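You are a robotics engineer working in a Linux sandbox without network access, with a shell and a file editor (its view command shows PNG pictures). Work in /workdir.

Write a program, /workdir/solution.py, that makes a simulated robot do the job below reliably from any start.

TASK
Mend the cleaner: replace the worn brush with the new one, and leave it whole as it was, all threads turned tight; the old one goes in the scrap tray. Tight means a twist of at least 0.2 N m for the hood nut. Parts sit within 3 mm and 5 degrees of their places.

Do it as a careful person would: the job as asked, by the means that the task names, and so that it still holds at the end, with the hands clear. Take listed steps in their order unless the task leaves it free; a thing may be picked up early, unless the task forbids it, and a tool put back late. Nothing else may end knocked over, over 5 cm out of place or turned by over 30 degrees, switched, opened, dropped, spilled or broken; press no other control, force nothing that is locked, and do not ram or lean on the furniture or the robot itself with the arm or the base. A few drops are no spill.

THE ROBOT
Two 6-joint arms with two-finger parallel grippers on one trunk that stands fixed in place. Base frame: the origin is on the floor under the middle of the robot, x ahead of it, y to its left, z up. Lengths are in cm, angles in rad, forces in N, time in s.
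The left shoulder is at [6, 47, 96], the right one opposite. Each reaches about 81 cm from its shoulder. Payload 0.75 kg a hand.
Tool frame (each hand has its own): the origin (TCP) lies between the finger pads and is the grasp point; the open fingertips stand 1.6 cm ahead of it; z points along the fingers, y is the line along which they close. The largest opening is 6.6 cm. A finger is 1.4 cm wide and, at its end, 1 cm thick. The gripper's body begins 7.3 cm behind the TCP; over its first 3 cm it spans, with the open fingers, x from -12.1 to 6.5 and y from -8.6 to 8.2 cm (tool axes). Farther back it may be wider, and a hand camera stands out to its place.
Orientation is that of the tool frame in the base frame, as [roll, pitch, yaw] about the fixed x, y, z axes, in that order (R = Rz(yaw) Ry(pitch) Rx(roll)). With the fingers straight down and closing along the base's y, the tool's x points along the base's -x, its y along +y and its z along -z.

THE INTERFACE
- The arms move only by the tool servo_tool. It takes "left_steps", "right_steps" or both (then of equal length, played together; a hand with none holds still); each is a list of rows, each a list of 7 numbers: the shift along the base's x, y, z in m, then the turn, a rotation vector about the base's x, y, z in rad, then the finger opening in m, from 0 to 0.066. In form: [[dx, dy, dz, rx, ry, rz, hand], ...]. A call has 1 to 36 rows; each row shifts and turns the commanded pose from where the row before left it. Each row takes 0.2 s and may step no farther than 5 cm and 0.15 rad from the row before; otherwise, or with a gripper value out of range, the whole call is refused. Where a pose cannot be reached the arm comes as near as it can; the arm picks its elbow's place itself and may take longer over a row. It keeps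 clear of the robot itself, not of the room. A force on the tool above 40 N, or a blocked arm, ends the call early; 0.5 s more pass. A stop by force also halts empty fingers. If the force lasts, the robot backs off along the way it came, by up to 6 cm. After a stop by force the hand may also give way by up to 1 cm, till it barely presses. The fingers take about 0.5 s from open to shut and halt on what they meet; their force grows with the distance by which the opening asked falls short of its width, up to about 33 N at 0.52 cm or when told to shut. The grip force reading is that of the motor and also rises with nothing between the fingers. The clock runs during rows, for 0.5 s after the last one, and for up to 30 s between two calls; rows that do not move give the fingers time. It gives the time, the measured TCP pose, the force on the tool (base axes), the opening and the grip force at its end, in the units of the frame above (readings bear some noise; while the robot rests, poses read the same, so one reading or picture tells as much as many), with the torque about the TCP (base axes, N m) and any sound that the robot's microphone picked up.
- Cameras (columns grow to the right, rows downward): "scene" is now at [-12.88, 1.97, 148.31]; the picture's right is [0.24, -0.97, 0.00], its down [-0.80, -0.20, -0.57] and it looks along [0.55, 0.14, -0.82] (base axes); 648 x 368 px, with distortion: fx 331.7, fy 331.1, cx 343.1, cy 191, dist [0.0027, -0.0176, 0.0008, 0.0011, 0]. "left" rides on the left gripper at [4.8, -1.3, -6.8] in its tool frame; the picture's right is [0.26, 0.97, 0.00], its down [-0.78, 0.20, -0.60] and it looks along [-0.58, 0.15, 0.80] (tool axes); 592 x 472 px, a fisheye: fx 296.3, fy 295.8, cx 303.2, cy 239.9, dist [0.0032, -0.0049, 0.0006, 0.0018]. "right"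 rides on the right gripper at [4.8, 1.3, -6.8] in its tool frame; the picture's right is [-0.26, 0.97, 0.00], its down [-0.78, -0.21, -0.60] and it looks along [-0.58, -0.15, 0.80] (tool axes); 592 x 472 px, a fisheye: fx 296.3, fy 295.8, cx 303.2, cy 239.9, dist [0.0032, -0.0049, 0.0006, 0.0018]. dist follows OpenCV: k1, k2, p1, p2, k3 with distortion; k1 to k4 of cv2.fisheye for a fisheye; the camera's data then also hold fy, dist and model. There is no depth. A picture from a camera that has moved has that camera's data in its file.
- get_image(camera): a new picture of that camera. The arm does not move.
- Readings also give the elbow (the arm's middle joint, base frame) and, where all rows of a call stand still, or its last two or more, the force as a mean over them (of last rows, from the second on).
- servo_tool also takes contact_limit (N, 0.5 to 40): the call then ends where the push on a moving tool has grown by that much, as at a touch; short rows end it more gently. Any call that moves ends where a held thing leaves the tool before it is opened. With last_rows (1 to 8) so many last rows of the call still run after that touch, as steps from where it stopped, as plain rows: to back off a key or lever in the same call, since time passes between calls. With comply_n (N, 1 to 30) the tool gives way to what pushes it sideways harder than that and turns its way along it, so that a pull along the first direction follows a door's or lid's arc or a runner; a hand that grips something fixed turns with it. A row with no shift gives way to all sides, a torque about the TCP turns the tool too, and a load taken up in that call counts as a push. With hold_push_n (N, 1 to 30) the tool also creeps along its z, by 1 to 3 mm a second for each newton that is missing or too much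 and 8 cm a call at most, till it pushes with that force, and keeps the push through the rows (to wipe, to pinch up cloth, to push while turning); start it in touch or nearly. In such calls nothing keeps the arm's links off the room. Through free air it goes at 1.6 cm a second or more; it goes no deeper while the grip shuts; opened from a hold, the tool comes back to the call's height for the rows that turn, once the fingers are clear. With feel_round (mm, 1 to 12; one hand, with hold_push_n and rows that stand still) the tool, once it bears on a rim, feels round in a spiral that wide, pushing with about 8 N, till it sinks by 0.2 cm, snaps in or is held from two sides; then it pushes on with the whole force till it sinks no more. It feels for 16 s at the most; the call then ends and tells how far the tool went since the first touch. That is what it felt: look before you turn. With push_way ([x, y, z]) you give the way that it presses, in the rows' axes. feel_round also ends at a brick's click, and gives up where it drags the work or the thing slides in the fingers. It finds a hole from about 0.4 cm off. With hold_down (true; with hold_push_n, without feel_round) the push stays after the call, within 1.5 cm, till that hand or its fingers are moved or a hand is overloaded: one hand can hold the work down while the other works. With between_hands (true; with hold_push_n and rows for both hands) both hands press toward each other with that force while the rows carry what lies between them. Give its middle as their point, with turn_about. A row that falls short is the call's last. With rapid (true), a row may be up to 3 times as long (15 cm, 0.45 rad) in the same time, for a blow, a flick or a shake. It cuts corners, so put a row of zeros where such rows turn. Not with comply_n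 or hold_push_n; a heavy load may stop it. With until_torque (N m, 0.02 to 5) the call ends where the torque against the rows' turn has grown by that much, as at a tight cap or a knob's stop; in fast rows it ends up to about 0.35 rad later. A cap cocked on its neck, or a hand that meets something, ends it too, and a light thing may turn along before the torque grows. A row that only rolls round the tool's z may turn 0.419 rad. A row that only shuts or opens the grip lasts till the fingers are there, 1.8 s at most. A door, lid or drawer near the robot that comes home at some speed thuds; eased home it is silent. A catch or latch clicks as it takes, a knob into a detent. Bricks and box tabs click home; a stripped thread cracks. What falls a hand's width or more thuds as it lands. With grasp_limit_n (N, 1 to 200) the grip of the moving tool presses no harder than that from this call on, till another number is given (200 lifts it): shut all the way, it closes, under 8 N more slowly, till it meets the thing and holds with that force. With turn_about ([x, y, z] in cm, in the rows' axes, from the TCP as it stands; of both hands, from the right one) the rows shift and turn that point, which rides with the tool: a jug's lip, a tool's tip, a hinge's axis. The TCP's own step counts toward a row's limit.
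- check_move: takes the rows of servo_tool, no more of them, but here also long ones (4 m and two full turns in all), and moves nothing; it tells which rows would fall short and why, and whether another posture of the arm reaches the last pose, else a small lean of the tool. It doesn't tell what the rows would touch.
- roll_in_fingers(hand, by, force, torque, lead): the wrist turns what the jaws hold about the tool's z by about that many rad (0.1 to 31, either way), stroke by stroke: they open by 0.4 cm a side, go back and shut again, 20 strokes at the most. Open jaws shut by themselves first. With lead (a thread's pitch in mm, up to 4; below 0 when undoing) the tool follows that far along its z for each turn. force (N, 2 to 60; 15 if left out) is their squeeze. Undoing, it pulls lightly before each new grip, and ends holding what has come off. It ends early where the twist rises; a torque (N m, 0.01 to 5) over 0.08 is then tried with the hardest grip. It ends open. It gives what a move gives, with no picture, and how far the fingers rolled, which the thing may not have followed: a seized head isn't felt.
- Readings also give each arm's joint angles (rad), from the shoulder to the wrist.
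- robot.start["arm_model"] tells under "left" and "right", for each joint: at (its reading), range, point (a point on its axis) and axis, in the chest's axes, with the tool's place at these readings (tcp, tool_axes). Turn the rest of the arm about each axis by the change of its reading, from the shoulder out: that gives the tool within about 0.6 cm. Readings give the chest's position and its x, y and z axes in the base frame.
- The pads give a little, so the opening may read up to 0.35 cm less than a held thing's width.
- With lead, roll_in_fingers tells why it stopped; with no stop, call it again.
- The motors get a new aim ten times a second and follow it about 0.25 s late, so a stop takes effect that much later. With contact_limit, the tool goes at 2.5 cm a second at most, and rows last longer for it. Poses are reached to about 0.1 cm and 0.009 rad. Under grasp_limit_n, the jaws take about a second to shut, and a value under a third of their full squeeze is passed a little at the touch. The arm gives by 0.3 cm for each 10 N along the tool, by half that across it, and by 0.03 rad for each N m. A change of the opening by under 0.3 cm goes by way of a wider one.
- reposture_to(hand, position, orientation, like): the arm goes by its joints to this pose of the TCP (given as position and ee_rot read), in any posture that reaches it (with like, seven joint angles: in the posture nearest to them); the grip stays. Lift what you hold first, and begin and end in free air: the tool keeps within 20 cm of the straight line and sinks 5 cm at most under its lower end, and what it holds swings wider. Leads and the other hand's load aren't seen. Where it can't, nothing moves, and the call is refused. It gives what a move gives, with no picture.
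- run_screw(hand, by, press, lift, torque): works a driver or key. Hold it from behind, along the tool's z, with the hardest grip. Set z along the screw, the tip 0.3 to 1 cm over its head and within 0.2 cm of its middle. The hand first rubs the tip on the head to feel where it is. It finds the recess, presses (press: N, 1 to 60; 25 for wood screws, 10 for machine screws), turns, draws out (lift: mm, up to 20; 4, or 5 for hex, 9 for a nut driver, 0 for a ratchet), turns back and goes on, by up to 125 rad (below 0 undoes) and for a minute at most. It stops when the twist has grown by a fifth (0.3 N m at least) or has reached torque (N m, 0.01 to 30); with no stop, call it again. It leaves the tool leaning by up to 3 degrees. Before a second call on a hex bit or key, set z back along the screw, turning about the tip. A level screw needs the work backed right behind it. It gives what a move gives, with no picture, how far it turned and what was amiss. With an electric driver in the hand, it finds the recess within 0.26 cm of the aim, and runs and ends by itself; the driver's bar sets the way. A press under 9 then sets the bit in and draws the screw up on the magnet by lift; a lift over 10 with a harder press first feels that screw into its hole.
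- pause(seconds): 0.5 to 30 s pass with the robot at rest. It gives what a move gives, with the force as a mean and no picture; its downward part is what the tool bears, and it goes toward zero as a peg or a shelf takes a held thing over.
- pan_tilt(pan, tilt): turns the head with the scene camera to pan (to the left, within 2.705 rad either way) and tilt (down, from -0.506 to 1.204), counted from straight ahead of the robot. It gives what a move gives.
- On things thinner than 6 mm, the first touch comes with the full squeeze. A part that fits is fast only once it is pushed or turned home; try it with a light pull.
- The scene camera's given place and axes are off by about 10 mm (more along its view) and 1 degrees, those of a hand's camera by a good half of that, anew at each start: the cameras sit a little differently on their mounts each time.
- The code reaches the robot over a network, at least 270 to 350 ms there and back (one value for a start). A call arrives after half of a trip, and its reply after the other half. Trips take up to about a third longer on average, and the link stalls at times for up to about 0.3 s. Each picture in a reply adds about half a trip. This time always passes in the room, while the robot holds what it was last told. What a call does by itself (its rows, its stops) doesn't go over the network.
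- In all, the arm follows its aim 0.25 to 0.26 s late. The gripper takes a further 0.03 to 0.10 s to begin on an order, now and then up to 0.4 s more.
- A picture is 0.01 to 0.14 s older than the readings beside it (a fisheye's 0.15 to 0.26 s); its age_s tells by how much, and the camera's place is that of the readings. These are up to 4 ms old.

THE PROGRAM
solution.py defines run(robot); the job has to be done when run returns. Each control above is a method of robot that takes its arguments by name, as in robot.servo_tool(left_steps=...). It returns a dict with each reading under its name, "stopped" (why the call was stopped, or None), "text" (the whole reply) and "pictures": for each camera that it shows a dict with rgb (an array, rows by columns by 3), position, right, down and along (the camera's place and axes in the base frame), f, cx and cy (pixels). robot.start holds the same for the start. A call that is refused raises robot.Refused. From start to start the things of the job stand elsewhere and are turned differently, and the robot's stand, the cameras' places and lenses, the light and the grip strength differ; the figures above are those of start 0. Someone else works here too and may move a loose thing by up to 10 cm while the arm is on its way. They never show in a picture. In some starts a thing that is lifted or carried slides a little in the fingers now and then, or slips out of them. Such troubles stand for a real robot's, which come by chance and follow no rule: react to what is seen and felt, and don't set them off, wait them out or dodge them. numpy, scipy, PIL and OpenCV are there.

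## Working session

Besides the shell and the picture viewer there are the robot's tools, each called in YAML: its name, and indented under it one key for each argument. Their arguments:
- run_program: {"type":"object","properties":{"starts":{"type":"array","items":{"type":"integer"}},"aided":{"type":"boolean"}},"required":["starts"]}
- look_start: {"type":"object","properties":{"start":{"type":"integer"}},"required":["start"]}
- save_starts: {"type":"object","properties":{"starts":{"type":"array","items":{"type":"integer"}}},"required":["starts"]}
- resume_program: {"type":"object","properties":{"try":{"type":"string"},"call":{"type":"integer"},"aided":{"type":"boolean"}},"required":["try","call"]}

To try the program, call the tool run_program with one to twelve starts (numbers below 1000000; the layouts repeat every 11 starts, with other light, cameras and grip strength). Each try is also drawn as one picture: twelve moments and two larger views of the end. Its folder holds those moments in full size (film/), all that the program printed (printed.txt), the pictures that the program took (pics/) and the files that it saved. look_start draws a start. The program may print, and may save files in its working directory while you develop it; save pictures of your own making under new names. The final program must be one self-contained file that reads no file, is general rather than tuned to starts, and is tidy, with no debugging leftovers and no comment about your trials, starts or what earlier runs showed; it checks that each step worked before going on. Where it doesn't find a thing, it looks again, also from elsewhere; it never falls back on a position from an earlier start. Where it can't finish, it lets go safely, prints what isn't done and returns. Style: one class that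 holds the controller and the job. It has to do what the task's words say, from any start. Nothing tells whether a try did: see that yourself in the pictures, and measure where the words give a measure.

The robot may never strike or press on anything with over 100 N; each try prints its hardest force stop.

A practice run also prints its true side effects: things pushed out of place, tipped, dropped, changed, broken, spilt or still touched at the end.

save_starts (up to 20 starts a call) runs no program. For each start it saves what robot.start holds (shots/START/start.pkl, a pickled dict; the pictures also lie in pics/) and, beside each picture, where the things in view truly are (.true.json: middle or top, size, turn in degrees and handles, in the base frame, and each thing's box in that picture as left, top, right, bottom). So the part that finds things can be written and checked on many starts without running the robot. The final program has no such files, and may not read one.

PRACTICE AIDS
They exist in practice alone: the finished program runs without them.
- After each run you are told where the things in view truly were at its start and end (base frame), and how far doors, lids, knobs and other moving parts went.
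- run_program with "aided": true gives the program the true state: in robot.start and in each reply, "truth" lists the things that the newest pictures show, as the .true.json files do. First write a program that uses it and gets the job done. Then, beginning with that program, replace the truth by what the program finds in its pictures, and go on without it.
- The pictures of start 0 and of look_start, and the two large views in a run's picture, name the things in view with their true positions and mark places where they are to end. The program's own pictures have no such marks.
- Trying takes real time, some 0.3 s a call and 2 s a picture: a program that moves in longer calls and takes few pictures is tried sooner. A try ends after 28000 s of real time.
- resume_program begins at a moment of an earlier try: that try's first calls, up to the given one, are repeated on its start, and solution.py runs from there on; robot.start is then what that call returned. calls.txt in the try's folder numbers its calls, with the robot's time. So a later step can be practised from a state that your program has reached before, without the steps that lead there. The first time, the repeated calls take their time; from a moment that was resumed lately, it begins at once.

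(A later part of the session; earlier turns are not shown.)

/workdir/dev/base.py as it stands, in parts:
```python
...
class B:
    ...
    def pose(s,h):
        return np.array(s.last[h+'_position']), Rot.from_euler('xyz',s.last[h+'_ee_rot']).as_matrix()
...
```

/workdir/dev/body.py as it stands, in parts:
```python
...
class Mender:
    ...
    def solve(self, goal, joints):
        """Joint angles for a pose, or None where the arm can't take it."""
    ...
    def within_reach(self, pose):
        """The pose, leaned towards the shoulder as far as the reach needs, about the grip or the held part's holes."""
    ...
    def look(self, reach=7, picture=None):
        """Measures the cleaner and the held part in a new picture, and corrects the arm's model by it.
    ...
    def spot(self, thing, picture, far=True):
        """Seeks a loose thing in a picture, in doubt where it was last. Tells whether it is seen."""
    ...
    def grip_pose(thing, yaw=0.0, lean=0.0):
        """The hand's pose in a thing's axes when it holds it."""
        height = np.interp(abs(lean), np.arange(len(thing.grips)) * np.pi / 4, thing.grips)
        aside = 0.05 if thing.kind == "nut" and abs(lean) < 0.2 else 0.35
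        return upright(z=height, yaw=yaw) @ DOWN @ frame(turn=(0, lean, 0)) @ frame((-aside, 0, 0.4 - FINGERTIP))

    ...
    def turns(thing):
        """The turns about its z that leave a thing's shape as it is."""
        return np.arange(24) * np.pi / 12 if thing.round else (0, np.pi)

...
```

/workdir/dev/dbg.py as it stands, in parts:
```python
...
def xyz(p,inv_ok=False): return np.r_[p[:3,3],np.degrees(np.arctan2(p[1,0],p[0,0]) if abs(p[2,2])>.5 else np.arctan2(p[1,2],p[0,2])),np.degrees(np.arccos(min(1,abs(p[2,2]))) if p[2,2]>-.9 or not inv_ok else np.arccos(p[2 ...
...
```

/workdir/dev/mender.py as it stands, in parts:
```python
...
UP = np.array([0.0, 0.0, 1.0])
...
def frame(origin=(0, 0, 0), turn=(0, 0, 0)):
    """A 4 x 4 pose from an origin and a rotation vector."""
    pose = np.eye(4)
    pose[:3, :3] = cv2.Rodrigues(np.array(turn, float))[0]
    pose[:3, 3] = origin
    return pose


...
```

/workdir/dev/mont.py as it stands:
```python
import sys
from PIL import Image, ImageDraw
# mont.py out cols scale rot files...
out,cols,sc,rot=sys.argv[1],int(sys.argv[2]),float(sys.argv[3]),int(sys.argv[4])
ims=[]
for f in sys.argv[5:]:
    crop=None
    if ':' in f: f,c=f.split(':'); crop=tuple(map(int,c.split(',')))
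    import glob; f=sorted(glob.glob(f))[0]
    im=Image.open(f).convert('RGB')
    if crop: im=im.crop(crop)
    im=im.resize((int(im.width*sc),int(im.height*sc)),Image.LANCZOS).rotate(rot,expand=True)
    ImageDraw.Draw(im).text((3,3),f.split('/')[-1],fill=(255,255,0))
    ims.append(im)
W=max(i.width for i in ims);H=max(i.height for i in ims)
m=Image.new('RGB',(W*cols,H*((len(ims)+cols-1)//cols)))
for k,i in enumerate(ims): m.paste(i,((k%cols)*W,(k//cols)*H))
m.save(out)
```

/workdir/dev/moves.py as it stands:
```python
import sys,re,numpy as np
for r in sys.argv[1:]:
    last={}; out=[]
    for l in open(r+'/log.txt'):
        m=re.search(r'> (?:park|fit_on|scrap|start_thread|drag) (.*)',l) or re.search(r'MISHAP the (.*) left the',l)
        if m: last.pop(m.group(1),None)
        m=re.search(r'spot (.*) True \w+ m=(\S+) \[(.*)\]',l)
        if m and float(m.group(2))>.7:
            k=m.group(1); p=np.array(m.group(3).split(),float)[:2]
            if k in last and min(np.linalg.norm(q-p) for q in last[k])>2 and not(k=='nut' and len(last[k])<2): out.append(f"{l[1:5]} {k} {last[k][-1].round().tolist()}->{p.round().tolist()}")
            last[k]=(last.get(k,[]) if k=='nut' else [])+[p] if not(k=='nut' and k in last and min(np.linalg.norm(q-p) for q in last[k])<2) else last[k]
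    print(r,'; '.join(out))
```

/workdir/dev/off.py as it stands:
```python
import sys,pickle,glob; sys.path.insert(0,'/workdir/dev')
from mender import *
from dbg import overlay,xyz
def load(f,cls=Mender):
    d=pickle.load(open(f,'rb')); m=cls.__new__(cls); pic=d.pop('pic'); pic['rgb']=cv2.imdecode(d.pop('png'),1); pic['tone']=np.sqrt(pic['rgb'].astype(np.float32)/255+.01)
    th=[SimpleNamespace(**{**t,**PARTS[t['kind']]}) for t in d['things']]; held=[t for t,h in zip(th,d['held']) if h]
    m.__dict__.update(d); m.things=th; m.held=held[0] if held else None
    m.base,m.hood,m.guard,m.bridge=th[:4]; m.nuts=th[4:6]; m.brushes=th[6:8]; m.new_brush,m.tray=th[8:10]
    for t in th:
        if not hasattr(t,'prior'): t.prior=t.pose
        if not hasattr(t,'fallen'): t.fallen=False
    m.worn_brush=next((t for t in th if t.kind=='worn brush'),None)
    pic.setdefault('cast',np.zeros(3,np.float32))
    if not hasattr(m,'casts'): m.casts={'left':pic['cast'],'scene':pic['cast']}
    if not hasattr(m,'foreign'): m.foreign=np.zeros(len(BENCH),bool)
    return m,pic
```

```bash
cd /workdir/runs; python3 ../dev/moves.py 02[6-9]_start* 030_* 036_* 2>&1 | awk 'NF>1' | cut -c1-210 | sed 's/\.0//g'
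```

```text
028_start122  281 brush [-6, 10]->[4, 7]
028_start124  331 bridge [18, 5]->[29, -7];  344 bridge [29, -7]->[18, 5];  360 bridge [18, 6]->[29, -7];  372 bridge [29, -7]->[18, 5];  397 bridge [17, 6]->[29, -7];  4
028_start129  343 hood [1, 12]->[-4, 7]
029_start110  301 bridge [-17, -5]->[-20, -1];  315 bridge [-20, -0]->[-19, -3]
029_start124  386 guard [9, 15]->[2, 13]
029_start125  375 guard [-11, 16]->[-19, 16]
029_start128  353 guard [18, 8]->[14, 15]
029_start129  302 bridge [21, 5]->[19, -1]
030_start139  293 brush [6, 13]->[-2, -0];  298 brush [-2, -0]->[-2, 5];  378 guard [17, 8]->[20, 1]
030_start140  304 nut [-17, 9]->[-15, 3];  352 bridge [-16, 15]->[-15, 7];  374 nut [16, 3]->[12, 15];  417 guard [18, 9]->[20, -0]
030_start141  255 brush [19, 9]->[21, -0];  284 bridge [-12, 16]->[-5, 17];  310 hood [0, 10]->[-17, -7];  367 hood [-17, -7]->[-8, -9]
030_start143  252 brush [15, 14]->[16, -3];  284 nut [23, 13]->[16, 14];  303 nut [16, 14]->[18, 12];  341 guard [17, 7]->[15, -4];  357 guard [15, -4]->[18, -2]
030_start145  261 guard [-17, 9]->[-7, 15];  283 hood [0, 10]->[21, 15];  339 nut [11, 14]->[-11, 7]
030_start146  254 guard [15, 11]->[20, 9];  271 guard [20, 9]->[17, 9]
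030_start147  280 brush [-6, 9]->[18, 14];  318 nut [17, 11]->[17, 9];  356 bridge [-11, 15]->[-18, 13];  418 guard [20, 4]->[18, -2]
030_start148  257 bridge [-12, 16]->[-2, 15];  279 hood [0, 9]->[23, -2];  285 bridge [-2, 15]->[-8, 16]
030_start149  257 nut [18, 2]->[16, 1]
030_start159  303 bridge [-12, 16]->[-5, 16];  329 hood [0, 10]->[22, -2];  347 bridge [-5, 16]->[-17, 15]
036_start160  271 brush [11, 8]->[16, 3]
```

run_program:
  starts: [142,150,151,152,153,154,155,162,157,158,160,161]
  aided: true

```text
start 142: the program ran to its end; ended at 976 s after 341 calls; force stops 0; side effects: none; picture: runs/037_start142/film.png
truly, at the start (base frame, cm): new brush middle [56.3, 38.2, 76.3], turned 62.0 degrees; brush hood middle [55.5, 15.2, 81.3], turned -135.0 degrees; splash guard middle [55.5, 15.2, 84.8], turned -135.0 degrees; hood nut middle [59.5, 19.2, 85.9], turned -135.0 degrees; hood nut middle [51.5, 11.2, 85.9], turned -135.0 degrees; scrap top [44.3, 6.0, 74.6], turned -162.0 degrees; scrap tray middle [44.3, 6.0, 75.5], turned -162.0 degrees; leaflet middle [74.1, -4.8, 87.3], turned -144.0 degrees
truly, at the end (base frame, cm): new brush middle [54.9, 34.3, 76.3], turned -14.0 degrees; brush hood middle [55.5, 15.2, 81.3], turned -135.0 degrees; splash guard middle [55.5, 15.2, 84.8], turned -135.0 degrees; hood nut middle [59.5, 19.2, 85.9], turned -135.0 degrees; hood nut middle [58.3, 37.8, 74.7], turned -98.0 degrees; scrap top [44.3, 6.0, 74.6], turned -162.0 degrees
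mishap the hand didn't get to its place
scen ok brush 48
scen ok nut 21
scen ok nut 47
mishap a pose is out of the arm's reach
scen ok brush 50
calls 341 t 975.7 real 1072 cpu 177

start 150: the program ran to its end; ended at 719 s after 263 calls; force stops 0; side effects: none; picture: runs/037_start150/film.png
truly, at the start (base frame, cm): new brush middle [50.6, 28.8, 76.3], turned 52.0 degrees; brush hood middle [55.5, 15.2, 81.3], turned -135.0 degrees; splash guard middle [55.5, 15.2, 84.8], turned -135.0 degrees; hood nut middle [59.5, 19.2, 85.9], turned -135.0 degrees; hood nut middle [51.5, 11.2, 85.9], turned -135.0 degrees; scrap top [42.2, 9.4, 74.6], turned -134.0 degrees; scrap tray middle [42.2, 9.4, 75.5], turned -134.0 degrees
truly, at the end (base frame, cm): 
scen ok brush 21
scen ok nut 21
scen ok brush 41
calls 263 t 719.1 real 870 cpu 133

start 151: the program ran to its end; ended at 588 s after 220 calls; force stops 1, the hardest at 40 N; side effects: bu nut1 is still touched; picture: runs/037_start151/film.png
truly, at the start (base frame, cm): new brush middle [38.0, 9.5, 76.3], turned -131.0 degrees; brush hood middle [52.0, 11.7, 81.3], turned -135.0 degrees; splash guard middle [52.0, 11.7, 84.8], turned -135.0 degrees; hood nut middle [55.9, 15.6, 85.9], turned -135.0 degrees; hood nut middle [48.0, 7.7, 85.9], turned -135.0 degrees; scrap top [52.9, -0.6, 74.4], turned 110.0 degrees; scrap tray middle [52.9, -0.6, 75.2], turned 110.0 degrees; leaflet middle [71.1, -11.3, 87.3], turned -131.0 degrees
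truly, at the end (base frame, cm): new brush middle [38.5, 11.0, 76.3], turned -153.0 degrees; brush hood middle [52.0, 11.7, 81.3], turned -135.0 degrees; splash guard middle [52.0, 11.7, 84.8], turned -135.0 degrees; hood nut middle [55.9, 15.6, 85.9], turned -131.0 degrees; hood nut middle [38.7, 4.0, 78.4], turned 30.0 degrees; scrap top [52.9, -0.6, 74.4], turned 110.0 degrees; scrap tray middle [52.9, -0.6, 75.2], turned 110.0 degrees; leaflet middle [71.1, -11.3, 87.3], turned -131.0 degrees
scen ok brush 21
mishap stopped in row 13 (left hand): the force on the tool passed its limit at 40 N (the readings are from after the stop); the commanded pose is now the measured one
mishap a pose is out of the arm's reach
mishap a pose is out of the arm's reach
mishap a pose is out of the arm's reach
scen FAIL nut a pose is out of the arm's reach
mishap a pose is out of the arm's reach
mishap a pose is out of the arm's reach
mishap a pose is out of the arm's reach
mishap a pose is out of the arm's reach
FAILED at step 1 RuntimeError(RuntimeError("a pose is out of the arm's reach"))
calls 220 t 587.7 real 756 cpu 100

start 152: the program ran to its end; ended at 470 s after 179 calls; force stops 0; side effects: bu brush1 is still touched; picture: runs/037_start152/film.png
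truly, at the start (base frame, cm): new brush middle [59.3, 38.0, 76.3], turned -85.0 degrees; brush hood middle [52.0, 18.7, 81.3], turned -135.0 degrees; splash guard middle [52.0, 18.7, 84.8], turned -135.0 degrees; hood nut middle [55.9, 22.7, 85.9], turned -135.0 degrees; hood nut middle [48.0, 14.8, 85.9], turned -135.0 degrees; scrap top [34.3, 11.0, 74.4], turned -135.0 degrees; scrap tray middle [34.3, 11.0, 75.2], turned -135.0 degrees
truly, at the end (base frame, cm): new brush middle [56.9, 36.3, 79.9], turned -97.0 degrees; brush hood middle [52.0, 18.7, 81.3], turned -135.0 degrees; splash guard middle [52.0, 18.7, 84.8], turned -135.0 degrees; hood nut middle [55.9, 22.7, 85.9], turned -135.0 degrees; scrap top [34.3, 11.0, 74.4], turned -135.0 degrees; hold-down bar middle [73.2, 40.0, 74.6], turned -46.0 degrees; hold-down bar middle [76.7, 43.5, 74.6], turned -45.0 degrees; red-ended solar panel middle [74.6, 59.1, 75.5], turned -45.0 degrees; red-ended solar panel middle [79.4, 63.8, 75.5], turned 133.0 degrees; scrap tray middle [34.3, 11.0, 75.2], turned -135.0 degrees; leaflet middle [74.4, 0.0, 87.3], turned -143.0 degrees
mishap a pose is out of the arm's reach
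mishap a pose is out of the arm's reach
mishap a pose is out of the arm's reach
mishap a pose is out of the arm's reach
scen FAIL brush a pose is out of the arm's reach
mishap a pose is out of the arm's reach
mishap a pose is out of the arm's reach
mishap a pose is out of the arm's reach
mishap a pose is out of the arm's reach
FAILED at step 1 RuntimeError(RuntimeError("a pose is out of the arm's reach"))
calls 179 t 469.3 real 627 cpu 88

start 153: the program ran to its end; ended at 829 s after 294 calls; force stops 0; side effects: none; picture: runs/037_start153/film.png
truly, at the start (base frame, cm): new brush middle [56.2, 38.2, 76.3], turned 62.0 degrees; brush hood middle [55.5, 15.2, 81.3], turned -135.0 degrees; splash guard middle [55.5, 15.2, 84.8], turned -135.0 degrees; hood nut middle [59.5, 19.2, 85.9], turned -135.0 degrees; hood nut middle [51.5, 11.3, 85.9], turned -135.0 degrees; scrap top [44.3, 6.0, 74.6], turned -162.0 degrees; scrap tray middle [44.3, 6.0, 75.5], turned -162.0 degrees
truly, at the end (base frame, cm): new brush middle [55.0, 34.1, 76.3], turned -23.0 degrees; brush hood middle [55.5, 15.2, 81.3], turned -135.0 degrees; splash guard middle [55.5, 15.2, 84.8], turned -135.0 degrees; hood nut middle [59.5, 19.2, 85.9], turned -135.0 degrees; hood nut middle [59.2, 38.4, 74.7], turned -56.0 degrees; scrap top [44.3, 6.0, 74.6], turned -162.0 degrees
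scen ok brush 26
scen ok nut 25
scen ok nut 21
mishap the fingers missed the brush
mishap the brush has moved
scen ok brush 36
calls 294 t 828.8 real 971 cpu 154

start 154: the program ran to its end; ended at 899 s after 328 calls; force stops 0; side effects: none; picture: runs/037_start154/film.png
truly, at the start (base frame, cm): new brush middle [52.4, 38.8, 76.3], turned 24.0 degrees; brush hood middle [52.0, 18.7, 81.3], turned -135.0 degrees; splash guard middle [52.0, 18.7, 84.8], turned -135.0 degrees; hood nut middle [55.9, 22.7, 85.9], turned -135.0 degrees; hood nut middle [48.0, 14.8, 85.9], turned -135.0 degrees; scrap top [34.3, 11.0, 74.4], turned -135.0 degrees; scrap tray middle [34.3, 11.0, 75.2], turned -135.0 degrees; leaflet middle [69.9, 2.6, 87.3], turned -142.0 degrees
truly, at the end (base frame, cm): new brush middle [50.5, 35.3, 76.3], turned 23.0 degrees; brush hood middle [52.0, 18.7, 81.3], turned -135.0 degrees; splash guard middle [52.0, 18.7, 84.8], turned -135.0 degrees; hood nut middle [55.9, 22.7, 85.9], turned -135.0 degrees; hood nut middle [55.1, 39.7, 74.7], turned -131.0 degrees; scrap top [34.3, 11.0, 74.4], turned -135.0 degrees
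mishap a pose is out of the arm's reach
scen ok brush 36
mishap the nut has moved
mishap the arm fell short of its place
mishap the arm fell short of its place
mishap the arm fell short of its place
mishap the arm fell short of its place
scen ok nut 30
scen ok nut 24
scen ok brush 45
calls 328 t 898.3 real 979 cpu 137

start 155: the program ran to its end; ended at 1323 s after 510 calls; force stops 0; side effects: none; picture: runs/037_start155/film.png
truly, at the start (base frame, cm): new brush middle [42.3, 15.6, 76.3], turned 54.0 degrees; brush hood middle [52.0, 11.7, 81.3], turned -135.0 degrees; splash guard middle [52.0, 11.7, 84.8], turned -135.0 degrees; hood nut middle [55.9, 15.6, 85.9], turned -135.0 degrees; hood nut middle [48.0, 7.7, 85.9], turned -135.0 degrees; scrap top [34.3, 3.9, 74.4], turned -135.0 degrees; scrap tray middle [34.3, 3.9, 75.2], turned -135.0 degrees
truly, at the end (base frame, cm): new brush middle [45.4, 17.7, 75.4], turned 122.0 degrees; brush hood middle [52.0, 11.7, 81.3], turned -135.0 degrees; splash guard middle [52.0, 11.7, 84.8], turned -135.0 degrees; hood nut middle [55.9, 15.6, 85.9], turned -135.0 degrees; hood nut middle [57.1, 33.6, 74.7], turned 136.0 degrees; scrap top [34.3, 3.9, 74.4], turned -135.0 degrees; scrap tray middle [34.3, 3.9, 75.2], turned -135.0 degrees
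mishap the fingers missed the brush
mishap the fingers missed the brush
mishap the fingers missed the brush
mishap the fingers missed the brush
mishap the fingers missed the brush
mishap the fingers missed the brush
mishap the fingers missed the brush
mishap the fingers missed the brush
scen FAIL brush the fingers missed the brush
scen ok nut 65
scen ok nut 42
mishap the brush has moved
mishap the fingers missed the brush
mishap the brush has moved
mishap the brush has moved
mishap the fingers missed the brush
mishap the fingers missed the brush
mishap the fingers missed the brush
mishap the fingers missed the brush
scen FAIL brush the fingers missed the brush
calls 510 t 1323.3 real 1224 cpu 198

start 162: the program ran to its end; ended at 863 s after 315 calls; force stops 0; side effects: none; picture: runs/037_start162/film.png
truly, at the start (base frame, cm): new brush middle [38.0, 9.5, 76.3], turned -131.0 degrees; brush hood middle [52.0, 11.7, 81.3], turned -135.0 degrees; splash guard middle [52.0, 11.7, 84.8], turned -135.0 degrees; hood nut middle [55.9, 15.6, 85.9], turned -135.0 degrees; hood nut middle [48.0, 7.7, 85.9], turned -135.0 degrees; scrap top [52.9, -0.6, 74.4], turned 110.0 degrees; scrap tray middle [52.9, -0.6, 75.2], turned 110.0 degrees; leaflet middle [71.1, -11.3, 87.3], turned -131.0 degrees
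truly, at the end (base frame, cm): 
scen ok brush 27
mishap a pose is out of the arm's reach
mishap a pose is out of the arm's reach
mishap a pose is out of the arm's reach
scen ok nut 50
scen ok nut 22
mishap the brush left the fingers
scen ok brush 21
calls 315 t 863.3 real 988 cpu 159

start 157: the program ran to its end; ended at 959 s after 353 calls; force stops 0; side effects: none; picture: runs/037_start157/film.png
truly, at the start (base frame, cm): new brush middle [48.3, 27.8, 76.3], turned -99.0 degrees; brush hood middle [52.0, 18.7, 81.3], turned -135.0 degrees; splash guard middle [52.0, 18.7, 84.8], turned -135.0 degrees; hood nut middle [55.9, 22.7, 85.9], turned -135.0 degrees; hood nut middle [48.0, 14.8, 85.9], turned -135.0 degrees; scrap top [41.5, 9.4, 74.8], turned 154.0 degrees; scrap tray middle [41.5, 9.3, 75.6], turned 154.0 degrees
truly, at the end (base frame, cm): new brush middle [28.5, 8.4, 75.5], turned -29.0 degrees; brush hood middle [52.0, 18.7, 81.3], turned -135.0 degrees; splash guard middle [52.0, 18.7, 84.8], turned -135.0 degrees; hood nut middle [55.9, 22.7, 85.9], turned -135.0 degrees; hood nut middle [45.7, 29.3, 74.7], turned -35.0 degrees; scrap top [41.5, 9.4, 74.8], turned 154.0 degrees
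scen ok brush 21
scen ok nut 21
scen ok nut 21
mishap the fingers missed the brush
mishap the fingers missed the brush
mishap the brush has moved
mishap the brush has moved
mishap the fingers missed the brush
mishap the brush has moved
mishap the fingers missed the brush
mishap the brush has moved
scen FAIL brush the fingers missed the brush
calls 353 t 959.3 real 1027 cpu 140

start 158: the program ran to its end; ended at 761 s after 278 calls; force stops 0; side effects: none; picture: runs/037_start158/film.png
truly, at the start (base frame, cm): new brush middle [41.1, 14.0, 76.3], turned 1.0 degrees; brush hood middle [52.0, 11.7, 81.3], turned -135.0 degrees; splash guard middle [52.0, 11.7, 84.8], turned -135.0 degrees; hood nut middle [55.9, 15.6, 85.9], turned -135.0 degrees; hood nut middle [48.0, 7.7, 85.9], turned -135.0 degrees; scrap top [34.3, 3.9, 74.4], turned -135.0 degrees; scrap tray middle [34.3, 3.9, 75.2], turned -135.0 degrees
truly, at the end (base frame, cm): new brush middle [41.8, 15.1, 76.3], turned -36.0 degrees; bearing bridge middle [52.0, 11.7, 83.7], turned -135.0 degrees; brush hood middle [52.0, 11.7, 81.3], turned -135.0 degrees; splash guard middle [52.0, 11.7, 84.8], turned -135.0 degrees; hood nut middle [55.9, 15.6, 85.9], turned -135.0 degrees; hood nut middle [56.4, 31.3, 74.7], turned 150.0 degrees; scrap top [34.3, 3.9, 74.4], turned -135.0 degrees; scrap tray middle [34.3, 3.9, 75.2], turned -135.0 degrees
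mishap the brush has moved
mishap the brush has moved
scen ok brush 22
scen ok nut 21
scen ok nut 21
scen ok brush 21
calls 278 t 760.7 real 912 cpu 128

start 160: the program ran to its end; ended at 622 s after 238 calls; force stops 0; side effects: none; picture: runs/037_start160/film.png
truly, at the start (base frame, cm): new brush middle [53.6, 38.5, 76.3], turned 60.0 degrees; brush hood middle [48.4, 22.3, 81.3], turned -135.0 degrees; splash guard middle [48.4, 22.3, 84.8], turned -135.0 degrees; hood nut middle [52.4, 26.3, 85.9], turned -135.0 degrees; hood nut middle [44.5, 18.3, 85.9], turned -135.0 degrees; scrap top [30.8, 14.5, 74.4], turned -135.0 degrees; scrap tray middle [30.8, 14.5, 75.2], turned -135.0 degrees; leaflet middle [64.3, 4.1, 87.3], turned -125.0 degrees
truly, at the end (base frame, cm): new brush middle [50.6, 35.6, 76.3], turned -99.0 degrees; brush hood middle [48.4, 22.3, 81.3], turned -135.0 degrees; splash guard middle [48.4, 22.3, 84.8], turned -135.0 degrees; hood nut middle [52.4, 26.3, 85.9], turned -135.0 degrees; hood nut middle [55.2, 39.2, 75.2], turned 164.0 degrees; scrap top [30.8, 14.5, 74.4], turned -135.0 degrees
scen ok brush 21
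scen ok nut 9
scen ok nut 23
scen ok brush 20
calls 238 t 621.8 real 808 cpu 113

start 161: the program ran to its end; ended at 654 s after 237 calls; force stops 0; side effects: none; picture: runs/037_start161/film.png
truly, at the start (base frame, cm): new brush middle [50.5, 28.9, 76.3], turned 52.0 degrees; brush hood middle [55.5, 15.2, 81.3], turned -135.0 degrees; splash guard middle [55.5, 15.2, 84.8], turned -135.0 degrees; hood nut middle [59.5, 19.2, 85.9], turned -135.0 degrees; hood nut middle [51.5, 11.3, 85.9], turned -135.0 degrees; scrap top [42.2, 9.4, 74.6], turned -134.0 degrees; scrap tray middle [42.2, 9.5, 75.5], turned -134.0 degrees
truly, at the end (base frame, cm): new brush middle [50.0, 20.7, 76.3], turned -105.0 degrees; bearing bridge middle [55.5, 15.2, 83.7], turned -135.0 degrees; brush hood middle [55.5, 15.2, 81.3], turned -135.0 degrees; splash guard middle [55.5, 15.2, 84.8], turned -135.0 degrees; hood nut middle [59.5, 19.2, 85.9], turned -135.0 degrees; hood nut middle [51.7, 27.6, 74.7], turned 134.0 degrees; scrap top [42.2, 9.4, 74.6], turned -134.0 degrees
scen ok brush 9
scen ok nut 21
scen ok brush 23
calls 237 t 653.6 real 782 cpu 105
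```

```bash
cd /workdir; f(){ dev/sl $1 $2 $3 135 | grep -vE "search|try |look m" | tail -$4; echo; }; grep -n "MISHAP" runs/037_start152/log.txt | head -1; f 037_start152 130 162 22; grep -n "MISHAP" runs/037_start151/log.txt | head -2 | cut -c1-80; grep -E "MISHAP" runs/037_start154/log.txt | cut -c1-70;  grep -E "MISHAP" runs/037_start155/log.txt | cut -c1-70 | head -3; grep -E "MISHAP" runs/037_start157/log.txt | cut -c1-70 | head -3
```

```text
210:[ 134  373.5] MISHAP a pose is out of the arm's reach
[149 405.7] MISHAP a pose is out of the arm's reach
[150 410.2] push 10 [17.21 9.43 19.79 -165.17 45.66] err [0.06 0.1 -0.31] F [-5.3 -0.8 -3.4] gap 1.41
[150 410.2] > park brush
[151 410.2] spot tray True bench m=0.95 [-18.06 7.14 -0.25 0.22 0.42]
[151 410.2] > put_down
[152 413.2] move 3 [17.22 9.43 19.79 -165.1 45.74] err [0. 0.13 -0.39] F [21.4 1.9 -0.9] gap 1.41
[153 416.2] move 7 [17.3 9.32 8.68 -164.86 46.26] err [0.03 -0.18 0.17] F [-3.7 -1.2 -1.1] gap 1.41
[154 416.2] SCEN FAIL brush a pose is out of the arm's reach
[155 420.7] push 10 [17.23 9.29 19.79 -164.96 45.71] err [-0.11 -0.15 -0.23] F [12.8 1.5 -0.7] gap 1.41
[155 420.7] == withdraw
[155 420.7] > park brush
[156 420.7] spot tray True bench m=0.95 [-18.05 7.13 -0.28 0.17 0.48]
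[156 420.7] > put_down
[157 423.8] move 3 [17.21 9.43 19.78 -165.13 45.76] err [-0.15 -0.01 -0.19] F [18.2 2.3 -0.1] gap 1.41
[158 427.0] move 7 [17.29 9.32 8.67 -164.9 46.26] err [-0.09 0.05 -0.01] F [16.3 1.8 -2.6] gap 1.41
[159 427.0] MISHAP a pose is out of the arm's reach
[160 431.4] push 10 [17.15 9.46 19.77 -164.89 45.74] err [-0.08 0.01 -0.27] F [21.5 1.5 -0.6] gap 1.41
[160 431.4] == withdraw
[160 431.4] > park brush
[161 431.4] spot tray True bench m=0.96 [-18.03 7.12 -0.32 -0.03 0.53]
[161 431.4] > put_down
[162 434.6] move 3 [17.21 9.43 19.76 -165.14 45.73] err [0.13 -0.12 0.28] F [8.7 -0.1 0.4] gap 1.41

327:[ 173  474.4] MISHAP stopped in row 13 (left hand): the force on the tool pa
337:[ 179  489.0] MISHAP a pose is out of the arm's reach
[ 129  351.9] MISHAP a pose is out of the arm's reach
[ 158  435.0] MISHAP the nut has moved
[ 167  461.5] MISHAP the arm fell short of its place
[ 172  475.2] MISHAP the arm fell short of its place
[ 177  488.0] MISHAP the arm fell short of its place
[ 187  512.2] MISHAP the arm fell short of its place
[ 125  305.4] MISHAP the fingers missed the brush
[ 143  352.4] MISHAP the fingers missed the brush
[ 158  392.4] MISHAP the fingers missed the brush
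[ 225  646.6] MISHAP the fingers missed the brush
[ 238  680.3] MISHAP the fingers missed the brush
[ 264  755.0] MISHAP the brush has moved
```

```bash
cd /workdir; cat > /tmp/g.py <<'E'
import sys,time; sys.path.insert(0,'/workdir/dev')
from off import *
np.set_printoptions(precision=2,suppress=True,linewidth=200)
for f in ('037_start152/ov/0154','037_start151/ov/0179'):
    m,pic=load(f'/workdir/runs/{f}.pkl'); print(f,m.joints,xyz(m.hand),m.limits.T)
    for dz in (12,8,4,0,-1,-2,-3,-4):
        g=m.within_reach(frame(UP*dz)@m.hand); print(dz,m.solve(g,m.joints))
E
python3 /tmp/g.py; f(){ dev/sl $1 $2 $3 150 | grep -vE "search|try " | tail -$4; echo; }; f 037_start151 160 174 24;  f 037_start154 160 167 14; f 037_start155 112 125 22
```

```text
037_start152/ov/0154 [-0.04  1.11  0.71  0.66  1.75  1.  ] [  17.33    9.14    8.84 -164.72   46.34] [[-3.05 -1.82  0.03 -3.05 -1.83 -3.05]
 [ 3.05  1.22  3.11  3.05  2.2   3.05]]
12 [-0.05  0.92  0.66  0.71  1.89  1.15]
8 [-0.05  1.    0.66  0.69  1.87  1.11]
4 [-0.04  1.05  0.69  0.67  1.81  1.06]
0 [-0.04  1.11  0.71  0.66  1.75  1.  ]
-1 [-0.04  1.13  0.71  0.65  1.74  0.99]
-2 [-0.04  1.15  0.71  0.65  1.73  0.98]
-3 [-0.04  1.16  0.7   0.65  1.71  0.98]
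-4 None
037_start151/ov/0179 [ 1.17  1.1   0.84 -0.68  1.53 -1.07] [-15.04   3.9    5.19   0.21  43.76] [[-3.05 -1.82  0.03 -3.05 -1.83 -3.05]
 [ 3.05  1.22  3.11  3.05  2.2   3.05]]
12 [ 1.17  0.93  0.76 -0.7   1.72 -1.23]
8 [ 1.17  0.97  0.82 -0.69  1.64 -1.17]
4 [ 1.17  1.03  0.85 -0.68  1.58 -1.11]
0 [ 1.17  1.1   0.84 -0.68  1.53 -1.07]
-1 [ 1.17  1.12  0.84 -0.68  1.52 -1.06]
-2 [ 1.17  1.14  0.83 -0.68  1.51 -1.05]
-3 [ 1.17  1.16  0.82 -0.68  1.5  -1.04]
-4 None
[161 425.8] spot nut True astray m=0.83 [18.25 2.21 1.51 107.87 87.68]
[162 439.8] move 20 [17.92 3.19 16.19 -179.85 6.77] err [0.02 0.05 0.38] F [4.7 -0.6 1.4] gap 4.04
[163 439.8] TRUE hood nut [(17.82, 2.83, 1.3, -161.0, 90)]
[163 439.8] look m=0.50 hand [17.94 3.24 16.57 -179.75 7.07] corr [0. 0. 0.] 0.0deg
[163 439.8] spot nut True astray m=0.85 [18.17 2.27 1.67 107.76 87.97]
[164 450.0] move 21 [17.88 4.09 15.67 122.29 48.09] err [-0.33 -0.12 -0.21] F [1.1 -0.4 -1.2] gap 4.04
[165 453.1] move 7 [17.88 4.09 5.19 122.29 48.09] err [0.14 0.06 -0.09] F [1.8 0. -1.8] gap 4.04
[166 453.1] look m=0.51 hand [18.03 4.07 5.22 122.45 48.24] corr [0. -0.08 0.12] 0.2deg
[166 453.1] spot nut True astray m=0.78 [18.12 2.08 1.5 107.17 86.54]
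[167 459.7] move 3 [17.85 3.92 4.36 122.12 49.49] err [-0.01 0.03 -0.12] F [1. 0.2 -2.2] gap 4.04
[168 462.2] move 4 [17.85 3.92 2.45 122.12 49.49] err [0.1 -0.04 0.15] F [-4.4 1.3 1.6] gap 4.05
[169 462.2] TRUE hood nut [(17.96, 2.83, 1.3, 23.0, 90)]
[169 464.4] fingers 0 (10,) 2.38 8.7 [17.9 3.93 2.55 122.01 49.38]
[170 468.5] push 12 [17.9 3.93 17.01 122.01 49.38] err [-0.04 0.1 -0.2 ] F [3.6 -0.5 -1.8] gap 2.38
[171 468.5] look m=0.69 hand [17.92 4.04 16.8 121.58 49.2 ] corr [0.06 0.01 -0.01] 0.2deg held m=0.73 [-0.45 0. 2.09] [39.67 -0.14] at [18.17 2.19 15.
[171 468.5] > park nut
[172 468.5] spot tray True bench m=0.84 [-7.68 -8.99 -0.1 -25.52 0.21]
[172 468.5] spot brush True bench m=0.85 [-9.88 9.05 0. 30. 0.01]
[172 468.5] > put_down
[173 468.5] !! servo_tool stopped in row 13 (left hand): the force on the tool passed its limit at 40 N (the readings are from after the stop); the co
[173 474.4] move 27 [-15.12 4. 16.42 -0.17 43.82] err [20.73 -3.29 -1.94] F [5.3 -2.1 1. ] gap 2.38
[173 474.4] MISHAP stopped in row 13 (left hand): the force on the tool passed its limit at 40 N (the readings are from after the stop); the commanded
[174 476.9] push 4 [5.61 0.71 17.3 57.77 28.1 ] err [-0.09 0.01 -0.5 ] F [-0.4 0.3 -1.6] gap 2.38
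[174 476.9] > park nut

[160 438.8] fingers 4.1 () 4.08 0.0 [19.39 1.3 3.83 74.91 45.87]
[161 442.6] push 10 [19.39 1.3 15.71 74.91 45.87] err [0.03 -0.05 -0.14] F [-0.3 0. -0.6] gap 4.08
[161 442.6] > pick nut
[162 443.7] fingers 4.1 () 4.08 0.0 [19.41 1.23 15.59 74.92 45.9 ]
[162 443.7] > find nut
[163 449.6] move 21 [19.23 0.91 16.19 -179.69 8.95] err [-0.07 -0.14 0.04] F [10.1 -1.2 2. ] gap 4.08
[164 449.6] look m=0.50 hand [19.16 0.77 16.22 -179.51 8.85] corr [0. 0. 0.] 0.0deg
[164 449.6] spot nut True bench m=0.93 [19.32 0.71 0.02 -44.99 0.07]
[165 456.4] move 20 [19.01 1.24 15.71 120.08 45.83] err [-0.17 -0.01 -0.16] F [-0.2 -1.5 -1.6] gap 4.08
[167 461.5] move 7 [19.01 1.24 3.74 120.08 45.83] err [-0.22 0.62 12.63] F [2.1 0.4 -7.3] gap 4.08
[167 461.5] MISHAP the arm fell short of its place

[112 272.2] fingers 4.1 () 4.08 0.0 [18.77 11.84 2.27 179.6 0.74]
[113 276.4] push 12 [18.77 11.84 16.2 179.6 0.74] err [-0.07 0.03 -0.02] F [0. 1. -2.8] gap 4.08
[114 276.4] look m=0.50 hand [18.7 11.86 16.18 179.5 0.87] corr [0. 0. 0.] 0.0deg
[114 276.4] spot nut True bench m=0.93 [19.02 11.79 0.01 0. 0.04]
[114 276.4] == scenario brush 0.4
[114 276.4] > pick brush
[115 279.1] fingers 3.1 () 3.11 0.0 [18.68 11.9 16.09 179.5 0.92]
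[115 279.1] > find brush
[116 282.8] move 10 [-4.13 9.66 16.2 -180. 0. ] err [-0.16 0.1 -0.17] F [7.7 -6.9 0.8] gap 3.11
[117 282.8] look m=0.76 hand [-4.24 9.77 16.02 -179.84 0.04] corr [0.05 0.02 -0.01] 0.2deg
[117 282.8] spot brush True bench m=0.93 [-4.05 9.62 -0.05 0.05 0.11]
[118 290.3] move 21 [-5.11 9.9 15.72 -14.95 45.72] err [0.02 -0.03 -0.22] F [3.5 -5.8 -3. ] gap 3.11
[119 293.3] move 6 [-5.11 9.9 6.87 -14.95 45.72] err [0.1 -0.03 -0. ] F [3.7 -6.8 -3. ] gap 3.11
[120 293.3] look m=0.92 hand [-5.01 9.82 6.85 -15.84 45.89] corr [-0.01 -0.06 -0.02] 0.4deg
[120 293.3] spot brush True bench m=0.90 [-3.98 9.7 0.02 0.02 0.19]
[121 296.8] move 3 [-5.03 9.98 6.34 -14.99 45.65] err [0.02 0.01 0.04] F [3.1 -6. -2.4] gap 3.11
[122 299.3] move 4 [-5.03 9.98 4.75 -14.99 45.65] err [0.05 0.14 -0.01] F [-0.1 -0.7 -1.8] gap 3.11
[123 301.6] move 3 [-5.03 9.98 4.75 -14.99 45.65] err [-0.02 -0.01 -0.08] F [0.6 -1.9 -2.5] gap 3.11
[124 301.6] TRUE new brush [(-0.49, 8.7, 1.5, -103.0, 90)]
[124 304.4] fingers 0 (10,) 0.0 18.0 [-5.17 10.01 4.63 -15.16 45.4 ]
[125 305.4] fingers 0 (10,) 0.0 17.9 [-5.09 9.98 4.72 -14.93 45.4 ]
[125 305.4] MISHAP the fingers missed the brush
```

```bash
cd /workdir; f(){ dev/sl $1 $2 $3 140 | grep -E "TRUE new|spot brush|fingers 0|MISHAP|RELEASE" | grep -v "(10,) 0.0 1[78]" | tail -$4; echo; }; f 037_start155 126 190 30; f 037_start157 205 290 32; python3 dev/mont.py /tmp/m.png 3 0.6 0 $(ls runs/037_start155/ov/01{3[0-9],4[0-2],5[0-7]}.jpg 2>/dev/null | tail -6)
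```

```text
[131 318.7] spot brush False bench m=0.63 [-3.98 9.7 0.02 0.02 0.19]
[132 318.7] spot brush False None m=0.59 [-3.98 9.7 0.02 0.02 0.19]
[134 326.0] spot brush True bench m=0.75 [-1.19 9.17 0. 0.02 0.03]
[136 331.2] spot brush True bench m=0.60 [-1.17 9.11 0. -0.04 0.08]
[139 342.5] spot brush True bench m=0.54 [-1.19 8.78 0.05 -0.03 0.05]
[142 348.8] TRUE new brush [(-0.42, 8.91, 1.4, -103.0, 90)]
[142 351.3] fingers 0 (10,) 0.0 19.2 [-2.36 9.13 4.76 -15.38 45.9 ]
[143 352.4] fingers 0 (10,) 0.0 19.3 [-2.29 9.11 4.74 -15.27 45.84]
[143 352.4] MISHAP the fingers missed the brush
[149 366.1] spot brush True bench m=0.47 [-0.92 9.03 0.03 -0.03 0.09]
[152 377.6] spot brush True bench m=0.53 [-1.15 9.2 0.06 -0.04 0.03]
[157 391.3] fingers 0 (10,) 0.03 10.8 [-2.05 9.83 4.9 -44.99 45.9 ]
[158 392.4] fingers 0 (10,) 0.03 11.5 [-2.05 9.83 4.9 -44.99 45.9 ]
[158 392.4] MISHAP the fingers missed the brush
[164 406.4] spot brush True bench m=0.49 [-1.13 9.12 0.08 -0.14 0.06]
[167 418.1] spot brush True bench m=0.55 [-1.12 9.16 0.16 -0.12 0.03]
[171 428.3] MISHAP the fingers missed the brush
[177 442.1] spot brush True bench m=0.56 [-0.84 9.07 -0.03 -0.24 0.15]
[180 451.3] spot brush False bench m=0.27 [-0.84 9.07 -0.03 -0.24 0.15]
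[186 464.6] spot brush True bench m=0.52 [-0.87 9. 0.01 -0.33 0.29]
[189 471.4] spot brush True bench m=0.51 [-1.21 9. 0.08 -0.62 0.22]

[219 628.4] spot brush True bench m=0.96 [-19.18 10.9 -0.12 -0.06 0.08]
[222 638.7] spot brush True bench m=0.93 [-19.12 10.82 -0.11 -0.03 0.02]
[224 642.6] TRUE new brush [(-20.44, 10.54, 2.3, 131.0, 0)]
[224 645.4] fingers 0 (10,) 0.01 12.6 [-18.06 11.3 4.69 -150.03 45.77]
[225 646.6] fingers 0 (10,) 0.01 13.0 [-18.07 11.38 4.65 -149.92 45.73]
[225 646.6] MISHAP the fingers missed the brush
[231 660.1] spot brush True bench m=0.95 [-20.46 10.64 -0.15 -0.04 0.02]
[234 670.3] spot brush True bench m=0.95 [-20.53 10.51 -0.04 -0.16 0.19]
[237 676.5] TRUE new brush [(-23.97, 9.4, 1.5, 106.0, 90)]
[237 679.2] fingers 0 (10,) 0.0 13.8 [-19.51 10.82 4.6 -165.04 45.7 ]
[238 680.3] fingers 0 (10,) 0.0 14.6 [-19.51 10.82 4.6 -165.04 45.7 ]
[238 680.3] MISHAP the fingers missed the brush
[244 693.5] spot brush False bench m=0.51 [-20.53 10.51 -0.04 -0.16 0.19]
[245 693.5] spot brush False None m=0.46 [-20.53 10.51 -0.04 -0.16 0.19]
[247 701.9] spot brush False None m=0.61 [-20.53 10.51 -0.04 -0.16 0.19]
[249 707.5] spot brush False None m=0.00 [-20.53 10.51 -0.04 -0.16 0.19]
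[251 713.0] spot brush False None m=0.00 [-20.53 10.51 -0.04 -0.16 0.19]
[253 719.2] spot brush False None m=0.00 [-20.53 10.51 -0.04 -0.16 0.19]
[255 726.0] spot brush False None m=0.55 [-20.53 10.51 -0.04 -0.16 0.19]
[257 733.5] spot brush False None m=0.47 [-20.53 10.51 -0.04 -0.16 0.19]
[259 738.5] spot brush True bench m=0.69 [-23.15 9.04 0.01 -0.16 0.03]
[261 743.9] spot brush True bench m=0.50 [-23.2 9.03 0.03 -0.15 0.03]
[264 755.0] spot brush False bench m=0.40 [-23.2 9.03 0.03 -0.15 0.03]
[264 755.0] MISHAP the brush has moved
[270 770.0] spot brush True bench m=0.55 [-23.2 9.58 0.04 -0.16 0.06]
[273 781.4] spot brush False bench m=0.30 [-23.2 9.58 0.04 -0.16 0.06]
[273 781.4] MISHAP the brush has moved
[279 796.3] spot brush True bench m=0.50 [-23.2 9.49 0.05 -0.16 0.05]
[282 806.5] spot brush True bench m=0.59 [-23.31 9.39 0.05 -0.12 0.03]
[285 812.5] TRUE new brush [(-23.9, 9.33, 1.5, 106.0, 90)]
[285 815.2] fingers 0 (10,) 0.0 14.4 [-22.19 9.42 4.76 -179.78 46.01]
[286 816.4] fingers 0 (10,) 0.0 14.8 [-22.19 9.42 4.76 -179.78 46.01]
```

View /tmp/m.png

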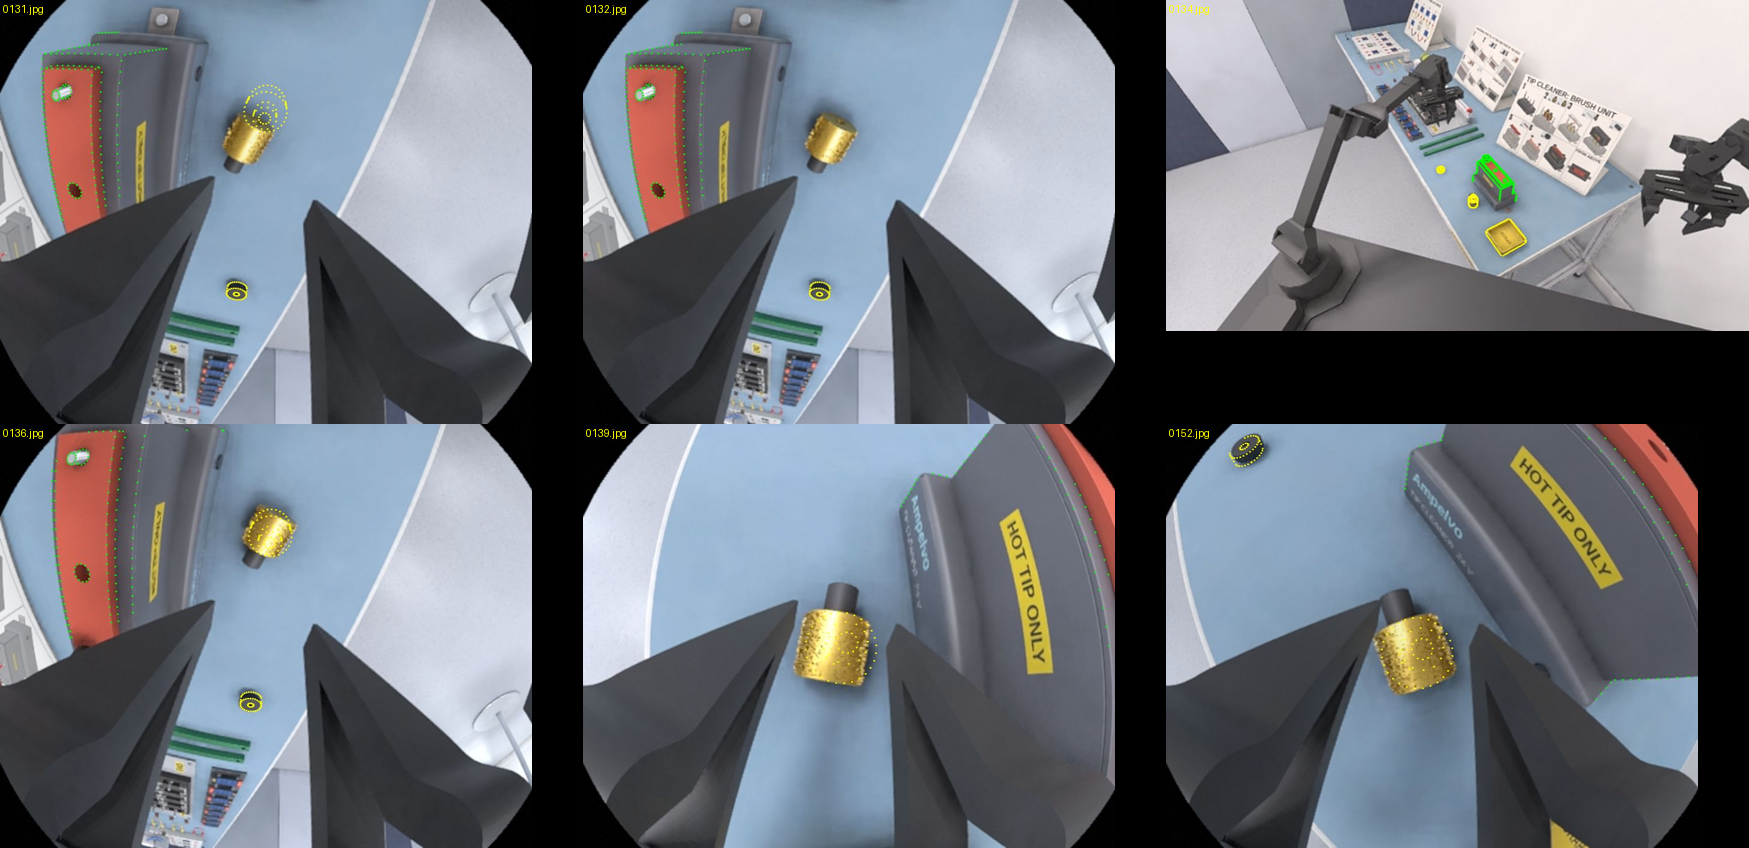

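```bash
cd /workdir; cat > /tmp/g.py <<'E'
import sys,time; sys.path.insert(0,'/workdir/dev')
from off import *
np.set_printoptions(precision=2,suppress=True,linewidth=200)
m,pic=load('/workdir/runs/037_start154/ov/0164.pkl'); t=m.nuts[0]
m.spot(t,m.look(picture=pic)); print(xyz(t.pose))
for yaw in m.turns(t):
  for l in (-.8,.8):
    g=t.pose@m.grip_pose(t,yaw,l)
    if abs(xyz(g)[3]-120)<8:
        for dz in (14,8,3.7-g[2,3],0): print(xyz(g),dz,m.solve(m.within_reach(frame(UP*dz)@g),m.joints))
E
python3 /tmp/g.py; grep -E "^\[ 1(5[0-9]|6[5-7]|8[0-9]) " runs/037_start154/log.txt | grep -E "move|MISH" | cut -c1-200 | sed 's/  */ /g' | tail -12;  dev/sl 037_start160 160 182 140 | grep -E "TRUE hood nut|spot nut|fingers 0|MISHAP|RELEASE|SCEN|held" | tail; dev/sl 037_start160 182 220 140 | grep -E "TRUE hood nut|spot nut|fingers 0|MISHAP|RELEASE|SCEN|held" | tail -12
```

```text
[ 19.32   0.71   0.02 -44.99   0.07]
[ 19.01   1.24   2.3  120.08  45.83] 14 [ 0.23  0.51  1.59  0.12  0.23 -0.13]
[ 19.01   1.24   2.3  120.08  45.83] 8 [ 0.23  0.63  1.62  0.35  0.09 -0.36]
[ 19.01   1.24   2.3  120.08  45.83] 1.3958158069826845 [ 0.23  0.78  1.61 -0.42 -0.06  0.41]
[ 19.01   1.24   2.3  120.08  45.83] 0 [ 0.23  0.81  1.6  -0.31 -0.08  0.3 ]
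[ 19.87  -0.25   1.8  119.94  45.84] 14 [ 0.24  0.9   0.68 -0.03  1.39 -0.01]
[ 19.87  -0.25   1.8  119.94  45.84] 8 [ 0.24  1.    0.68 -0.02  1.34 -0.01]
[ 19.87  -0.25   1.8  119.94  45.84] 1.8981063399246412 [ 0.24  1.1   0.68 -0.02  1.26 -0.  ]
[ 19.87  -0.25   1.8  119.94  45.84] 0 [ 0.24  1.14  0.68 -0.02  1.23 -0.  ]
[ 154 424.6] move 22 [ 19.18 1.02 16.19 -179.71 8.59] err [ 0.04 0.12 -0.15] dq [-0.88 2.38 0.06 -2.45 3.23 -0.93] F [-9.4 2.5 -3.7] gap 4.08
[ 156 431.9] move 21 [19.48 1.34 15.71 75.04 45.86] err [ 0.21 0.2 -0.25] dq [-3.55 2.08 1.53 -6.2 -2.11 -4.09] F [12.3 -0.2 -1.6] gap 4.08
[ 157 435.0] move 7 [19.48 1.34 3.75 75.04 45.86] err [-0.2 0.05 -0.09] dq [ 2.45 -2.52 6.93 -1.21 -2.46 -1.72] F [-3.9 -0.6 -0.3] gap 4.08
[ 158 435.0] MISHAP the nut has moved
[ 165 456.4] move 20 [ 19.01 1.24 15.71 120.08 45.83] err [-0.17 -0.01 -0.16] dq [ 1.03 1.02 3.52 23.47 -1.73 -24.12] F [-0.2 -1.5 -1.6] gap 4.08
[ 167 461.5] move 7 [ 19.01 1.24 3.74 120.08 45.83] err [-0.22 0.62 12.63] dq [ -6.06 -275.77 -24.97 -2587.06 219.48 2590.07] F [ 2.1 0.4 -7.3] gap 4.08
[ 167 461.5] MISHAP the arm fell short of its place
[ 182 500.2] move 15 [ 19.22 0.87 16.19 -179.68 9.03] err [-1.46 3.64 7.48] dq [ -32.28 -485.25 683.61 73.05 -535.12 -1089.29] F [ 1.1 0.2 -4.5] gap 4.08
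[ 187 512.2] move 14 [ 19.22 0.87 16.19 -179.68 9.03] err [-1.73 4.21 10.53] dq [ -34.28 -480.25 550.61 66.05 -334.12 -1073.29] F [-0.1 -1.1 -2.6] gap 4.08
[ 187 512.2] MISHAP the arm fell short of its place
[162 421.0] spot nut True bench m=0.50 [17.08 7.96 0. -90. 0. ]
[162 421.0] SCEN ok nut 9
[165 429.8] spot nut True bench m=0.93 [17.04 8.03 0.01 -89.99 0.03]
[168 439.6] spot nut True bench m=0.75 [17.07 8.01 -0.14 -90. 0.03]
[171 447.8] fingers 0 (10,) 2.44 9.9 [17.66 8.19 2.23 14.64 45.95]
[173 451.9] look m=0.81 hand [17.65 8.21 16.86 14.39 46.14] corr [-0.04 -0.03 0.07] 0.2deg held m=0.65 [1.22 0.01 2.17] [-41.35 0.39] at [16
[176 468.5] look m=0.94 hand [17.42 4.5 12.31 -156.81 43.23] corr [0.08 0.02 0.05] 0.2deg held m=0.86 [1.25 0.02 2.11] [-41.51 0.14] at [15.
[177 472.0] RELEASE nut [15.15 3.65 8.5 23.91 89.88]
[181 477.3] spot nut False None m=0.62 [15.26 3.69 8.54 23.79 89.54]
[188 500.0] spot nut True bench m=0.54 [16.12 3.89 0.03 11.12 0.02]
[191 510.1] TRUE hood nut [(5.66, -0.0, 11.9, 0.0, 0), (15.84, 3.82, 1.3, -65.0, 89)]
[191 512.2] fingers 0 (10,) 2.59 7.7 [16.11 3.85 2.23 176.2 0.28]
[193 516.2] look m=0.50 hand [16.2 3.7 16.8 176.16 0.19] corr [-0. 0. -0.] 0.0deg held m=0.50 [-0.26 -0.04 2.3 ] [0.6 -0.49] at [16.46 3.64 
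[197 524.3] look m=0.50 hand [16.85 7.99 5.94 179.82 0.85] corr [0. 0. 0.] 0.0deg held m=0.56 [-0.49 -0.06 2.57] [0.35 -0.55] at [17.31 7.9 
[202 535.8] spot nut True bench m=0.60 [17.13 7.23 0.01 -0. 0.01]
[202 535.8] SCEN ok nut 23
[211 556.4] fingers 0 (10,) 1.4 9.3 [12.03 8.5 4.76 -149.9 45.94]
[213 560.5] look m=0.90 hand [11.99 8.55 19.19 -149.91 45.72] corr [-0.02 -0.01 -0.01] 0.1deg held m=0.89 [-2.69 -0. 4.06] [41.41 0.25] at [
[214 560.5] !! servo_tool stopped in row 21 (left hand): the held thing left the tool; the commanded pose is now the measured one []
[214 571.8] SCEN setup failed the brush left the fingers
[219 577.9] spot nut True bench m=0.69 [17.4 7.52 0.01 -0. 0.02]
```

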